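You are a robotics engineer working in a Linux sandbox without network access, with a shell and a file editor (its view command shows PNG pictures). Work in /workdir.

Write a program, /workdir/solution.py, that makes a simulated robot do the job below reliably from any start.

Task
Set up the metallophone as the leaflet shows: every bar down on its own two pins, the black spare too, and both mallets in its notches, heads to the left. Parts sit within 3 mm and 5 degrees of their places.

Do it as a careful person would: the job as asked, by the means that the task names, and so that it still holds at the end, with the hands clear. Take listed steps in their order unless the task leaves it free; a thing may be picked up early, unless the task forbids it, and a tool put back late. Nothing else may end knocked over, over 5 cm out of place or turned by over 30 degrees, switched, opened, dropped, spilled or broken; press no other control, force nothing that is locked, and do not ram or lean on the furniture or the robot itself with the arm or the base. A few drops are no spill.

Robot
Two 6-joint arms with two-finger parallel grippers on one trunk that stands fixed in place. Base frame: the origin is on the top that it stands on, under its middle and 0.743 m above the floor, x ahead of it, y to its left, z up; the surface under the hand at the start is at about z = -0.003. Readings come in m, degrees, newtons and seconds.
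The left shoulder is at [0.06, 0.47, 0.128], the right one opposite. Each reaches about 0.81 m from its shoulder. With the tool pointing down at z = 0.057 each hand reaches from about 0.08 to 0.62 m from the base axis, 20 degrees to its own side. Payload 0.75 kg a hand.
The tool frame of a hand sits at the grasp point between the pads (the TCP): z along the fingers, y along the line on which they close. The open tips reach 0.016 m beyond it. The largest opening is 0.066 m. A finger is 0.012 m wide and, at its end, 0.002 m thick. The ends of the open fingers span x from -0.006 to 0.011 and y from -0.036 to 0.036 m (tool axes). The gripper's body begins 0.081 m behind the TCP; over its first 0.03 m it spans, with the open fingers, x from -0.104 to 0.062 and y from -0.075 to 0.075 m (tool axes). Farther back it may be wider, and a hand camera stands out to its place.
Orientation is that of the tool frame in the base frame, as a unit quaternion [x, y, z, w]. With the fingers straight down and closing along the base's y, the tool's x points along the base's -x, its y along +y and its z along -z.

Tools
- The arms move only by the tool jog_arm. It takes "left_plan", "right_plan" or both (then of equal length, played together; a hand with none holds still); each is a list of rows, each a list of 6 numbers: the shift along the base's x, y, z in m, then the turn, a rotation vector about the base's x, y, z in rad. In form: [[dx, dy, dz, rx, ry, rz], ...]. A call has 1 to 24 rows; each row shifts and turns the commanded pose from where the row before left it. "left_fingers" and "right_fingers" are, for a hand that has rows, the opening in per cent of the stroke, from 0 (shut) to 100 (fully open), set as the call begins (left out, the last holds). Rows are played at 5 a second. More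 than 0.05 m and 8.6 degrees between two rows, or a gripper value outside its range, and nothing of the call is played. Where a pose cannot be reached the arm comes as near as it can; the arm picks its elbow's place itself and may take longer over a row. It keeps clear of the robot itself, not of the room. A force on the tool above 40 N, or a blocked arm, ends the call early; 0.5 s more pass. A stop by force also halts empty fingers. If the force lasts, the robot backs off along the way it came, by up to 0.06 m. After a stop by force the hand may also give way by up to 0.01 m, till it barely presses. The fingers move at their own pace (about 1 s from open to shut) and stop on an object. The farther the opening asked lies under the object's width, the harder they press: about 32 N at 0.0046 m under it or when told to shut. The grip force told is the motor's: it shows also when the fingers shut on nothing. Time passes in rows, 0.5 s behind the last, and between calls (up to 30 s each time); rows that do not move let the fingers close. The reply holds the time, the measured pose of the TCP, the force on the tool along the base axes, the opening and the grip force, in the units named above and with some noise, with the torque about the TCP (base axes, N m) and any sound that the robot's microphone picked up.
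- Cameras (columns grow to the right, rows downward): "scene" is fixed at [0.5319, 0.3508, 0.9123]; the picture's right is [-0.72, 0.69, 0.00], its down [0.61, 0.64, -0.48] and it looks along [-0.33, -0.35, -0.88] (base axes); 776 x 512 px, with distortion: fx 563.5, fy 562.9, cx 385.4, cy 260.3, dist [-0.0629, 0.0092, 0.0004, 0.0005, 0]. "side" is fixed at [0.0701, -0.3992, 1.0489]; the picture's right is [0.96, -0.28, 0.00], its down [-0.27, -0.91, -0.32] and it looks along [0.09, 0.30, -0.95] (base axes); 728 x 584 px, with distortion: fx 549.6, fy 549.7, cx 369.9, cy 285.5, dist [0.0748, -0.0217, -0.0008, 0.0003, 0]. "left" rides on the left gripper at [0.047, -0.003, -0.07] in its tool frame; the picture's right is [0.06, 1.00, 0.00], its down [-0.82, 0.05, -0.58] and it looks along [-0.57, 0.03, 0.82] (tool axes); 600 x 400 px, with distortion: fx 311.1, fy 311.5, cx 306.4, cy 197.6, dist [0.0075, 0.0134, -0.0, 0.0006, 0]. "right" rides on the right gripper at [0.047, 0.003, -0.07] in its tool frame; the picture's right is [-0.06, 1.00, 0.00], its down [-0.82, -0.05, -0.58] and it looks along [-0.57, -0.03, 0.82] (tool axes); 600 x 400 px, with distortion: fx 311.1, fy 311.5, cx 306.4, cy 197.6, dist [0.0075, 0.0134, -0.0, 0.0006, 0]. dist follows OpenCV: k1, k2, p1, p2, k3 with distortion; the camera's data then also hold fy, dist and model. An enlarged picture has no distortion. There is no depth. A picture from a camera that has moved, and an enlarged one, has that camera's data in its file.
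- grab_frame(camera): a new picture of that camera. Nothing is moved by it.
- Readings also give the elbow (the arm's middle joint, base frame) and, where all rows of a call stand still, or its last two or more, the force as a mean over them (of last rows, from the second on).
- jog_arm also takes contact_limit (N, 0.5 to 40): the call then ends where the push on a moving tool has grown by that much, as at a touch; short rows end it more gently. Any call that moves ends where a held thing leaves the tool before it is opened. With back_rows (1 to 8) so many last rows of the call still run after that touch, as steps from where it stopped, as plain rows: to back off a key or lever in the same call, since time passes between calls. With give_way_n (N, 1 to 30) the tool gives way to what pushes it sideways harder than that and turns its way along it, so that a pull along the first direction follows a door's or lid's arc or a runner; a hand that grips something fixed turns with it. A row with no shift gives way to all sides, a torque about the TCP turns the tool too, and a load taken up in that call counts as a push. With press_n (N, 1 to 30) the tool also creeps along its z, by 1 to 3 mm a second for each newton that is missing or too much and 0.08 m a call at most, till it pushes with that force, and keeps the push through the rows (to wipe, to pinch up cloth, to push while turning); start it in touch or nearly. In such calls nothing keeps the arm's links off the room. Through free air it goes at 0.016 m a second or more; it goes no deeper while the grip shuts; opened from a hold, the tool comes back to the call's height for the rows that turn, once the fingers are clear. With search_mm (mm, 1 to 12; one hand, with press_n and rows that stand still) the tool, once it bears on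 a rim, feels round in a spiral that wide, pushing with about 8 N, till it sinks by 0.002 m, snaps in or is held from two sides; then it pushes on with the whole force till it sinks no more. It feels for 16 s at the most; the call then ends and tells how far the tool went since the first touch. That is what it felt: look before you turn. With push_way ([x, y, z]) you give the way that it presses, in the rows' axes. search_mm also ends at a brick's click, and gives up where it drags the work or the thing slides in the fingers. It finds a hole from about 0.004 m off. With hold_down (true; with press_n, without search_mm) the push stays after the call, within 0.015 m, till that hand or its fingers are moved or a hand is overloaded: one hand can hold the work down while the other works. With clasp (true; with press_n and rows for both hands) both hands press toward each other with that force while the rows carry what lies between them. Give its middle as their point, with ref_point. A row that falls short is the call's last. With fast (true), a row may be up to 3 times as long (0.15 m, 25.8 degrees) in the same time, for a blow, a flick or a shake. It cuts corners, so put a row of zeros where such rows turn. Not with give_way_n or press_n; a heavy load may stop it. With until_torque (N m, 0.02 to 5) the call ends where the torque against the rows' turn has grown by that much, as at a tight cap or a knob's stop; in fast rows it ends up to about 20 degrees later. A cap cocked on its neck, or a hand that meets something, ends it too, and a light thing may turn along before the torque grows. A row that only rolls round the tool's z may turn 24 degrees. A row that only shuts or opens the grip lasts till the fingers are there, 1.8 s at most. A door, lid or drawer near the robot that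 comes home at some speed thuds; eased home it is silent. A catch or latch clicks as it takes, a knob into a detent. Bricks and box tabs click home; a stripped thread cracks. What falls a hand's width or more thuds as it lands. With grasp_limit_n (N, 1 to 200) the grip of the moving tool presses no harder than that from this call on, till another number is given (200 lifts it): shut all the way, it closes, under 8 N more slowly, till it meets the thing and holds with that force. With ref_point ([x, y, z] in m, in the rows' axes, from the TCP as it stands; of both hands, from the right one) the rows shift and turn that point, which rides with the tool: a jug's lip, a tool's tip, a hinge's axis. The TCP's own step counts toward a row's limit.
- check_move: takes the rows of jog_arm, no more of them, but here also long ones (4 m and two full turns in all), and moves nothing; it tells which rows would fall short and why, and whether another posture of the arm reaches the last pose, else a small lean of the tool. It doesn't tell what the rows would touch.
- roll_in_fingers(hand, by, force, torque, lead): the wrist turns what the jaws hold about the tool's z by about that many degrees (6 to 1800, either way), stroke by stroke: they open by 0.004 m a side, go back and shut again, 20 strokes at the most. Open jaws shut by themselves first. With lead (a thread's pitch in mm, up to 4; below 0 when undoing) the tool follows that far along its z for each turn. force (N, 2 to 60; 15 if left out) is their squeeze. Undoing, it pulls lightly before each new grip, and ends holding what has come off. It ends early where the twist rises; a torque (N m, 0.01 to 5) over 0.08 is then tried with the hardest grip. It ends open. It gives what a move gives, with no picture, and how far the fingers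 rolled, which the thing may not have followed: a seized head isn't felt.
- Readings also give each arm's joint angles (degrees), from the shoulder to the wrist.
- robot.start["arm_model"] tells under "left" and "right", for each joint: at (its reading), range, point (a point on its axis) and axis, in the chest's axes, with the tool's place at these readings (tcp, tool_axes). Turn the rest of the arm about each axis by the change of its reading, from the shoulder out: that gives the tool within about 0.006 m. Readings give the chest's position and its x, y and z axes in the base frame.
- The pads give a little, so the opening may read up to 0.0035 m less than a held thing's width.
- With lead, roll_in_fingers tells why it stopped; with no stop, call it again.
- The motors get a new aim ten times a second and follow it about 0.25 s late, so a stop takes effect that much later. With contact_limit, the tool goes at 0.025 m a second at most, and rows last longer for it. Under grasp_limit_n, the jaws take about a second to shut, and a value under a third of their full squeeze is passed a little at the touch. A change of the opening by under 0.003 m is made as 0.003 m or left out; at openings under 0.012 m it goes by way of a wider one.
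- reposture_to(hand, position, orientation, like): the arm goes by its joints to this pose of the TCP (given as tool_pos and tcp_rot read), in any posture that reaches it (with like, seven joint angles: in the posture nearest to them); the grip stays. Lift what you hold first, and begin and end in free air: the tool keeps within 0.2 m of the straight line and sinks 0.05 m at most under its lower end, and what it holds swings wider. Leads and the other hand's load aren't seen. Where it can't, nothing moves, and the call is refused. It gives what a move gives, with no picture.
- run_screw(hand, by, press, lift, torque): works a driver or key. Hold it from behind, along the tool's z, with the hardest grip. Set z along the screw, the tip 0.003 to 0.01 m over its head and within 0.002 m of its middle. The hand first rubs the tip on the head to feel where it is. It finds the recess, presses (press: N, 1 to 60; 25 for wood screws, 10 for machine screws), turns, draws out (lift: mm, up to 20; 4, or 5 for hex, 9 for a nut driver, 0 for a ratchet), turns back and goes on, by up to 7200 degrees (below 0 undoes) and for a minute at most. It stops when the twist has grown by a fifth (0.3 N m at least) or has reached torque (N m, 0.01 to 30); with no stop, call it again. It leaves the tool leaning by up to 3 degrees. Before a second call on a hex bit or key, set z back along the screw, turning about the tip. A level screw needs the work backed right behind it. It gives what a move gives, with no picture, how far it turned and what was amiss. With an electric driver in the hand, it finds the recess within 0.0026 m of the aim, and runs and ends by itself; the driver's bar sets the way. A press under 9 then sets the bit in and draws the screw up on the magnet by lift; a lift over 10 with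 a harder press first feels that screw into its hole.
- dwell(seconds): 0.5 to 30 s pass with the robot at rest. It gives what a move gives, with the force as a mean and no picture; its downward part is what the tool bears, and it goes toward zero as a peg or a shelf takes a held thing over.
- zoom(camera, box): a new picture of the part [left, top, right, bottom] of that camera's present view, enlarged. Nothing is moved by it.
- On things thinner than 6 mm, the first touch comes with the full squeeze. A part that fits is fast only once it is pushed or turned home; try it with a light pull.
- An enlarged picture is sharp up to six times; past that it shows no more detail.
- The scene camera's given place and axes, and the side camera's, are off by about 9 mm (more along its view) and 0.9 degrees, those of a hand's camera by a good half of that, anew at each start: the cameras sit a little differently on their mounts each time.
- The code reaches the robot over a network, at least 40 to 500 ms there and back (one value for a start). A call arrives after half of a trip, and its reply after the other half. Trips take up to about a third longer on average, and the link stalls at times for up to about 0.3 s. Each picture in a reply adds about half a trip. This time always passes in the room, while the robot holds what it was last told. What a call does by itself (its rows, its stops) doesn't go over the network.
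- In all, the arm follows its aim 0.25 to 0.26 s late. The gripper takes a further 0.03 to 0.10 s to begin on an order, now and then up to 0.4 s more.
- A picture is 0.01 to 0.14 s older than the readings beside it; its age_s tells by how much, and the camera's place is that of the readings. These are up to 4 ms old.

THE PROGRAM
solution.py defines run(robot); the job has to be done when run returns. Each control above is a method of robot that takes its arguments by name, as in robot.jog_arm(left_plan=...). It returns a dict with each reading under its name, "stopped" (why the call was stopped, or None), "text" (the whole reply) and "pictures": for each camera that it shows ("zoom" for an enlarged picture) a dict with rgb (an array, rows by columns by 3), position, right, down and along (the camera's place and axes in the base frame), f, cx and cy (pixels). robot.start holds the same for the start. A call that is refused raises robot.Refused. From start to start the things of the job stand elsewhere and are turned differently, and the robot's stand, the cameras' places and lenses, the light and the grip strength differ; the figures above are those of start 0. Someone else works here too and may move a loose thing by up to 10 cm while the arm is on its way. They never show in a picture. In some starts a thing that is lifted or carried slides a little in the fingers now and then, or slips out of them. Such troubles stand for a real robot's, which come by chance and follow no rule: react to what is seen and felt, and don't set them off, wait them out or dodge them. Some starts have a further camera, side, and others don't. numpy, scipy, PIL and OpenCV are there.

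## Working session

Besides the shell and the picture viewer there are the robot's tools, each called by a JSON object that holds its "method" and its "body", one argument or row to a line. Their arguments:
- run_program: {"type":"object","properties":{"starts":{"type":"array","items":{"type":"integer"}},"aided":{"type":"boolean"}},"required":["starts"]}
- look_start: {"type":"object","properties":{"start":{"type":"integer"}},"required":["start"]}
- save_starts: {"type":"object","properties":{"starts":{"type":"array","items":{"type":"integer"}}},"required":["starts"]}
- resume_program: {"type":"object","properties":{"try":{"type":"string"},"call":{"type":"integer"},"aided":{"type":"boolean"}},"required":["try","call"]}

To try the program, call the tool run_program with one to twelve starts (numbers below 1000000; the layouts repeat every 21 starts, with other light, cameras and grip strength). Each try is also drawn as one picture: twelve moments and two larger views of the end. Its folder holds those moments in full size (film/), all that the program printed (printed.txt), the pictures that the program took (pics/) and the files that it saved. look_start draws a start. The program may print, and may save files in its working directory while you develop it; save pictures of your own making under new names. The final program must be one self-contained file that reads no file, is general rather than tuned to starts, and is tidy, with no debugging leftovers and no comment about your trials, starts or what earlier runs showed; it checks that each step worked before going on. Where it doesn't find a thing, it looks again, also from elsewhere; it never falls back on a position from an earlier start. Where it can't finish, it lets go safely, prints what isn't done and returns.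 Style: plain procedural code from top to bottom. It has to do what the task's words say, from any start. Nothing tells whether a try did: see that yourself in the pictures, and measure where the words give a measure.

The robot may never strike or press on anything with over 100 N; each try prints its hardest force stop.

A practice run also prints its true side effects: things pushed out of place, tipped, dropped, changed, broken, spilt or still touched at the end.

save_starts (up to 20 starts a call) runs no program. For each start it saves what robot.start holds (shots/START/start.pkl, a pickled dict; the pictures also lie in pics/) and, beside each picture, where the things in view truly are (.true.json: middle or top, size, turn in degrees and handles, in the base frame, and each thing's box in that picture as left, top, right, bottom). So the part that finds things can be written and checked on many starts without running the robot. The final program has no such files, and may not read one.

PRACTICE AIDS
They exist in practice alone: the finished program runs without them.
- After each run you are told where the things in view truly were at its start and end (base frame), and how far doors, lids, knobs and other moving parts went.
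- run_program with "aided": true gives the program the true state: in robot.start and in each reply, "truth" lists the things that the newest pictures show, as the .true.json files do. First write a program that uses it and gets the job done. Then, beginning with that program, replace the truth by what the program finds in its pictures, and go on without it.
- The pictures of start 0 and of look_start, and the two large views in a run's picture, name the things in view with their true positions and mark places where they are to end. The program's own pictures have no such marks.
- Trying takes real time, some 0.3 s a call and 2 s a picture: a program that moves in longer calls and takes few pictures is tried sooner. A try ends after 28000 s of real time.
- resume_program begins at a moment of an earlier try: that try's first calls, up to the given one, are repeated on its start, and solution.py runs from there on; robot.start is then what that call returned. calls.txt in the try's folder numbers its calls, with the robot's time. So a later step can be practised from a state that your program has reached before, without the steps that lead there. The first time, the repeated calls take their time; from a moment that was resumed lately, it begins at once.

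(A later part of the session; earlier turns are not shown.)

```bash
cd /workdir && cat src/g_plan.py src/z_debug.py build.py
```

```text
# ---------------------------------------------------------------- choosing the arm, the grip and the way

DEPTH, SLIM = 2 * MM, 5 * MM


def grips_for(part):
    """Tool poses in a part's axes, with the way that the camera faces along it and where along it the tips are."""
    places, rolls = np.arange(60, 171, 22) * MM, (0, -12, 12, -24, 24)
    if part.is_bar:
        places, rolls = np.r_[-66:-18:12, -18:18:6, 18:67:12] * MM, (0, -7, 7, -14, 14)
        places = places[np.abs(places) < part.length / 2 - 6 * MM]
    grips = []
    for way, pitch, roll in product((1, -1), (0, -10, 10, -20, 20, -30, 30), rolls):
        R = turn((0, roll * DEG, 0)) @ turn((pitch * DEG, 0, 0)) @ turn(UP * -way * np.pi / 2) @ DOWN
        deep = part.thick / 2 + DEPTH + part.is_bar * part.width / 2 * np.sin(abs(roll) * DEG)
        grips += [(pose((0, place, 0), R) @ pose(UP * deep - TIP), way, place, roll) for place in places]
    return [np.array(column) for column in zip(*grips)]


def riding(tools, points):
    """Where points of the hand are at each of many tool poses."""
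    return points @ tools[:, :3, :3].transpose(0, 2, 1) + tools[:, None, :3, 3]


def room_for_fingers(tools, opening, width, shape):
    """For each tool pose, how near the fingers come to a shape as they go down and shut."""
    inside = [(x, y, 0) for x in (-5, 5) for y in np.linspace(width / 2, opening / 2, 3) / MM]
    outside = [(x * (5 + 0.27 * up) - 0.1 * up, opening / 2 / MM + 1.7 + 0.37 * up, -up) for x in (-1, 0, 1)
               for up in (0, 7, 15, 25, 40)]
    points = np.array([(x, side * y, z) for x, y, z in inside + outside for side in (-1, 1)]) * MM + TIP
    points = riding(tools, points)
    middle = points.reshape(-1, 3).mean(0)
    near = [s for s in shape if distance_to([s], middle) < norm(points - middle).max() + 0.01]
    return distance_to(near, points).min(1)


def room_for_hand(job, tools):
    """For each tool pose, how near the gripper's body comes to the frame, the racks and the robot's own post."""
    bulk = placed([block(0, 20, 185, 95, 0, FELT + PIN_HEIGHT, 'wood', 0)], job.frame)
    bulk += [block(0, 0, 900, 900, 0, 28, 'wood', 0), block(0, 0, 45, 45, 0, 100, 'black', 0), block(-20, 0, 35, 20, 0, 400, 'black', 0)]
    body = np.array(list(product((-104, -50, 0, 62), (-75, 0, 75), (-81,)))) * MM
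    return distance_to(bulk, riding(tools, body)).min(1)


def obstacles(job, part):
    """The solids that the fingers have to keep clear of, but for the flat tops that parts lie on."""
    loose = [other for other in job.parts if other is not part and other.rest is None and other.score >= 0.5]
    return placed(scenery(job, part)[1:], job.frame) + [s for other in loose for s in placed(other.shape, other.T)]


def room_at_shoulders(job, tools, opening):
    """For each tool pose, how far the fingers are from the zones around the arms' feet that they may not enter."""
    corners = np.array(list(product((-0.007, 0.007), (-opening / 2 - 0.008, opening / 2 + 0.008), (-0.025,))))
    return np.min([norm((riding(tools, corners) - arm.points[1])[..., :2]) for arm in job.arms], (0, 2)) - 0.131


def lack(room, wanted, scale):
    return ((wanted * MM - room).clip(0) / (scale * MM)) ** 2


def stance_costs(job, part, T, grips, openings, use):
    """For a part at T: what each grip costs with each arm (inf if that can't do it), and the best opening for it."""
    tools = T @ grips
    high = tools + pose(UP * max(TRAVEL - T[2, 3], 0.04)) - np.eye(4)
    low = np.array([stretch(arm, tools) for arm in job.arms])
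    reach = np.maximum(low, [stretch(arm, high) - 6 * MM for arm in job.arms])
    lean = np.arccos(np.clip(-tools[:, 2, 2], -1, 1))
    costs = lack(REACH - reach, 37, 35) + lack(low, 195, 10) + (lean / (22 * DEG)) ** 2
    costs[(reach > REACH - 3 * MM) | (low < FOLDED) | ~use] = np.inf
    open_to, live = np.full(len(grips), openings[0]), np.isfinite(costs).any(0)
    if live.any():
        shape, tools, cramp = obstacles(job, part), tools[live], []
        for opening in openings:
            room = np.minimum(room_for_fingers(tools, opening, part.width, shape), (opening - part.width) / 2)
            cramp.append(lack(room, 5, 3) + lack(room, 8, 30) + lack(room_at_shoulders(job, tools, opening), 14, 4))
        open_to[live] = np.array(openings)[np.argmin(cramp, 0)]
        costs[:, live] += np.min(cramp, 0) + lack(room_for_hand(job, tools), 15, 7)
    return costs, open_to


def best_move(job, part, start, goals, onward=None):
    """The cheapest way to carry a part with one grip to one of its seats, or of other goals with their onward costs."""
    (grips, ways, places, rolls), seating = part.grips, onward is None
    if part.is_bar:
        hole = part.keys[1, 1] - ways * places + TIP[0]
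        liking = np.minimum(((hole - 0.02) / 0.016) ** 2, 9 if seating else 2) + (np.abs(places) - 0.018).clip(0) / 0.008
        liking += places.clip(-0.018, 0.018) * start[2, 1] / (1.5 * MM) + (rolls / 7) ** 2
    else:
        liking = ((places - 0.07) / 0.07) ** 2 + 2 * (ways < 0)
    liking = liking + sum(2 * (np.abs(places - place) < 7 * MM) for place in part.missed)
    use = (rolls == 0) | (not (seating and part.is_bar))
    slack = np.array([5] if len(part.missed) % 2 else [20, 13, 8, 5]) * MM
    taking, openings = stance_costs(job, part, start, grips, part.width + slack, use)
    use = np.isfinite(taking).any(0)
    if not seating:
        use &= (taking + liking).min(0) < (taking + liking).min() + 8
    costs = np.array([taking + liking + stance_costs(job, part, goal, grips, [part.width + SLIM], use)[0] for goal in goals])
    costs += 0 if seating else np.reshape(onward, (-1, 1, 1))
    for k, arm in enumerate(job.arms):
        facing = (start @ grips)[:, :3, 0] @ tool_pose(arm)[:3, 0]
        costs[:, k] += 0.6 if arm.parked else 0.25 * (1 - facing)
    for g, a, k in zip(*np.unravel_index(np.argsort(costs, None)[:150], costs.shape)):
        arm = job.arms[a]
        if np.isfinite(costs[g, a, k]) and all(joints_for(arm, T @ grips[k], 9 * DEG) is not None for T in (start, goals[g])):
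            return SimpleNamespace(cost=costs[g, a, k], arm=arm, grip=grips[k], way=ways[k], place=places[k],
                                   opening=openings[k], goal=inv(job.frame) @ goals[g], seating=seating, tries=0)
    return None


def seats_of(job, part):
    rolls = (0,) if part.is_bar else (0, -12, 12, -24, 24, -36, 36)
    return [job.frame @ part.seat @ pose(rotation=turn((0, roll * DEG, 0))) for roll in rolls]


def lay_bys(job, part):
    """Free places on the frame's board where a part can be laid down, the roomiest first."""
    x, y, yaw = (v.ravel() for v in np.meshgrid(np.arange(-150, 151, 10) * MM, np.arange(-100, -39, 6) * MM,
                                                np.arange(0, 180, 10) * DEG))
    half = norm(part.ends[1] - part.ends[0]) / 2
    local = [(a, b) for a in (-0.01, 0.01) for b in np.linspace(-half, half, 15)]
    across, along = np.array(local + [(a, b) for a in (-0.024, 0.024) for b in (-0.02, 0, 0.02)]).T
    cos, sin = np.cos(yaw)[:, None], np.sin(yaw)[:, None]
    points = np.stack(np.broadcast_arrays(x[:, None] + cos * across - sin * along, y[:, None] + sin * across + cos * along, 0.025), -1)
    low = [s for s in scenery(job, part)[1:] if s.colour != 'pin']
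    room = np.minimum(distance_to(low, points).min(1), (y + 0.118 - 0.02 * np.abs(np.cos(yaw))) / 2).clip(None, 0.02)
    best = [k for k in apart(np.c_[x, y, 0.06 * yaw], room - 0.02 * np.abs(x), 0.035, 9) if room[k] > 5 * MM]
    height = BOARD * MM + part.belly
    return [job.frame @ flat(x[k], y[k], height, yaw[k] + flip) @ pose(-part.ends.mean(0)) for k in best for flip in (0, np.pi)]


def plan_move(job, part):
    """Straight to the seat if one grip does that well, else by way of a place where it can be taken anew."""
    seats = seats_of(job, part)
    options = [best_move(job, part, part.T, seats)]
    if options[0] is None or options[0].cost > 9:
        relays = [(place, best_move(job, part, place, seats)) for place in lay_bys(job, part)]
        relays = [(place, move.cost + 3) for place, move in relays if move]
        options.append(relays and best_move(job, part, part.T, *zip(*relays)))
    options = [move for move in options if move]
    if not options:
        part.score = 0.0
        raise Setback('the %s is out of reach' % part.name)
    return min(options, key=lambda move: move.cost)


# ---- development hooks
import pickle, sys, traceback, time as _time
np.set_printoptions(suppress=True, linewidth=200, precision=1)
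DBG = SimpleNamespace(trace=None, fits=[], moves=[], pics=0, calls=0, t=0.0, job=None, depth=0, truth=[], t0=_time.time())
def tr(*a):
    print('%4d %6.1f' % (DBG.calls, DBG.t), ' ' * DBG.depth, *a, file=DBG.trace, flush=True)
class Spy:
    def __init__(self, robot): self.r = robot; self.start = robot.start; self.Refused = robot.Refused
    def __getattr__(self, name):
        def call(**kw):
            out = getattr(self.r, name)(**kw); DBG.calls += 1; DBG.t = out.get('time', DBG.t)
            for p in out.get('pictures', {}).values(): DBG.pics += 1; p['n'] = DBG.calls
            if name == 'jog_arm':
                DBG.moves.append((DBG.calls, kw, {k: v for k, v in out.items() if k not in ('pictures', 'text', 'truth')}))
                if out['stopped'] or 'out of reach' in out['text']: tr('!!', out['stopped'], [v for k, v in out.items() if 'reach' in k])
                extra = [k for k in out if 'sound' in k or 'heard' in k]
                if extra: tr('SOUND', [(k, out[k]) for k in extra])
            if 'truth' in out: DBG.truth.append((DBG.calls, out['truth']))
            return out
        return call
_view_of = view_of
def view_of(p):
    v = _view_of(p); v.n = p.get('n', 0); return v
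_fit_pose = fit_pose
def fit_pose(view, T0, shape, cov, others=(), ground='table'):
    f = _fit_pose(view, T0, shape, cov, others, ground)
    what = 'fingers' if shape[0].kind == 'line' else 'frame' if len(shape) > 9 else shape[0].colour
    slim = lambda S: [(s.kind, s.c.astype(np.float32), s.A.astype(np.float32), s.colour, s.trust, s.taper) for s in S]
    DBG.fits.append(dict(n=view.n, what=what, T0=T0, T=f.T.copy(), cov=cov, shape=slim(shape), others=slim(others), ground=ground, VT=view.T.copy(),
                         hidden=cv2.imencode('.png', view.hidden)[1], support=f.support, count=f.count, off=f.off, caller=sys._getframe(2).f_code.co_name))
    d = twist_of(inv(T0) @ f.T)
    back = ' '.join('%.1f' % f.good[f.edges.owner == k].mean() for k in range(len(shape)) if (f.edges.owner == k).any()) if len(shape) < 4 and f.count else ''
    tr('fit#%d %s sup %.2f n %d off %.1f' % (len(DBG.fits) - 1, what, f.support, f.count, f.off), d[:3] / MM, d[3:] / DEG, back)
    return f
def _wrap(name, after=None, before=None):
    inner = globals()[name]
    def outer(*a, **k):
        if before is not False: tr(name, *([before(*a, **k)] if before else []))
        DBG.depth += before is not False
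        try: out = inner(*a, **k)
        finally: DBG.depth -= before is not False
        if after: after(out, *a, **k)
        return out
    globals()[name] = outer
def _res(tag):
    def after(out, arm, T, *a, **k):
        d = step_between(T, tool_pose(arm)); tr(tag, arm.name[0], T[:3, 3] / MM, 'left', d[:3] / MM, d[3:] / DEG, 'w %.1f' % (arm.width / MM))
    return after
_wrap('go', _res('go'), False); _wrap('come_down', _res('down'), False); _wrap('travel', _res('travel'), False)
_wrap('misfit', lambda o, *a: tr('misfit %.2f' % (o[0] / MM), o[1] / MM), False)
_wrap('plan_move', lambda m, job, part: tr('plan', m.arm.name, 'cost %.1f way %d place %.0f open %.0f lean %.0f' % (m.cost, m.way, m.place / MM, m.opening / MM, np.degrees(np.arccos(min(1, -m.grip[2, 2])))), 'seat' if m.seating else 'RELAY'), False)
_wrap('spot', lambda o, job, view, area, part, h: tr('spot h %.0f' % (h / MM), ' '.join('%s:%.2f' % (t.name[0] + '-' + t.name.split()[1], s) for t, T, s in o)), False)
_wrap('calibrate', lambda o, job, arm: tr('mount', twist_of(arm.mount @ inv(arm.told_mount))[:3] / MM, 'offset', arm.offset / DEG))
_wrap('inspect', lambda o, job, part, m: tr('at', part.T[:3, 3] / MM, 'yaw %.1f tilt %.1f' % (yaw_of(part.T) / DEG, np.degrees(np.arcsin(part.T[2, 1]))), 'SEATED' if part.rest is not None else ''))
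_wrap('off_colour', lambda o, *a: tr('off_colour %.2f' % o), False)
_wrap('slip_in', lambda o, *a: tr('slip_in', o), False)
_wrap('sight_again', lambda o, job, arm, part: tr('tip', moved(inv(part.T) @ tool_pose(arm), TIP) / MM, o), False)
_wrap('sight_load', lambda o, job, arm, *a: tr('grip', moved(inv(arm.grip), TIP) / MM, 'w %.1f' % (arm.width / MM)), False)
for _n in ('take', 'deliver', 'seat_load', 'lay_down', 'let_go', 'put_back', 'locate_frame', 'search', 'review'): _wrap(_n)
DBG.states = {}
RESUME = None
def _keep(job, part=None):
    DBG.job = job
    if all(a.held is None for a in job.arms):
        DBG.states[DBG.calls] = pickle.dumps(dict(job={k: getattr(job, k) for k in ('frame', 'frame_in_doubt')},
            parts=[{k: getattr(p, k) for k in ('T', 'score', 'rest', 'ruled_out', 'missed')} for p in job.parts],
            arms=[{k: getattr(a, k) for k in ('offset', 'side', 'mount', 'told_mount', 'joints', 'width', 'parked', 'adrift')} for a in job.arms]))
    return '======== ' + part.name if part else ''
_wrap('advance', None, _keep); _wrap('stand_clear', None, _keep)
_Setback_init = Setback.__init__
LIMIT = 6
def _count(self, *a):
    tr('SETBACK', *a); _Setback_init(self, *a); DBG.setbacks = getattr(DBG, 'setbacks', 0) + 1
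    if DBG.setbacks > LIMIT: raise KeyboardInterrupt
Setback.__init__ = _count
ONLY = None
_set_up = set_up
def set_up(job, part):
    if RESUME and not DBG.job:
        DBG.job = job; state = pickle.loads(RESUME['state']); vars(job).update(state['job']); DBG.calls = DBG.first = RESUME['call']
        for things, facts in ((job.parts, state['parts']), (job.arms, state['arms'])):
            for thing, fact in zip(things, facts): vars(thing).update(fact)
        for arm in job.arms: arm.finger_fits = [0] * 3
    if ONLY is None or job.parts.index(part) in ONLY: _set_up(job, part)
_run = run
def run(robot):
    DBG.trace = open('trace.txt', 'w')
    spy = Spy(robot)
    if RESUME:
        spy.start = RESUME['start']
        for p in spy.start['pictures'].values(): p['rgb'] = np.zeros(p['rgb'], np.uint8)
    DBG.start = {**{k: v for k, v in spy.start.items() if k != 'truth'}, 'pictures': {c: {**p, 'rgb': np.shape(p['rgb'])} for c, p in spy.start['pictures'].items()}}
    try: _run(spy)
    except KeyboardInterrupt: print('cut short by the setback limit')
    except Exception: traceback.print_exc(file=sys.stdout); raise
    finally:
        print('setbacks', getattr(DBG, 'setbacks', 0), 'calls', DBG.calls, 'pics', DBG.pics, 'robot time %.0f real %.0f' % (DBG.t, _time.time() - DBG.t0))
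        job = DBG.job
        state = job and dict(frame=job.frame, mounts=[a.mount for a in job.arms], offsets=[a.offset for a in job.arms], rest=[p.rest for p in job.parts])
        pickle.dump(dict(fits=DBG.fits, moves=DBG.moves, state=state, truth=DBG.truth, states=DBG.states, start=DBG.start, first=getattr(DBG, 'first', 0)), open('log.pkl', 'wb'))
import glob,sys
s=''.join(open(f).read() for f in sorted(glob.glob('/workdir/src/[a-y]_*.py')))
if len(sys.argv)>1 and sys.argv[1]=='debug':
    d=open('/workdir/src/z_debug.py').read()
    if len(sys.argv)>2: d=d.replace('ONLY = None','ONLY = '+sys.argv[2])
    if len(sys.argv)>3: d=d.replace('LIMIT = 6','LIMIT = '+sys.argv[3])
    if len(sys.argv)>4:
        import pickle,base64,zlib
        run,call=sys.argv[4].split('@'); L=pickle.load(open(glob.glob(f'/workdir/runs/{run}*/log.pkl')[0],'rb'))
        blob=base64.b64encode(zlib.compress(pickle.dumps(dict(call=int(call),state=L['states'][int(call)],start=L['start']))))
        d=d.replace('RESUME = None','import base64, zlib; RESUME = pickle.loads(zlib.decompress(base64.b64decode(%r)))'%blob)
    import os
    if os.environ.get('EXTRA'): d+=open(os.environ['EXTRA']).read()
    s+=d
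compile(s,'solution.py','exec'); open('/workdir/solution.py','w').write(s); print(len(s.splitlines()),'lines')
```

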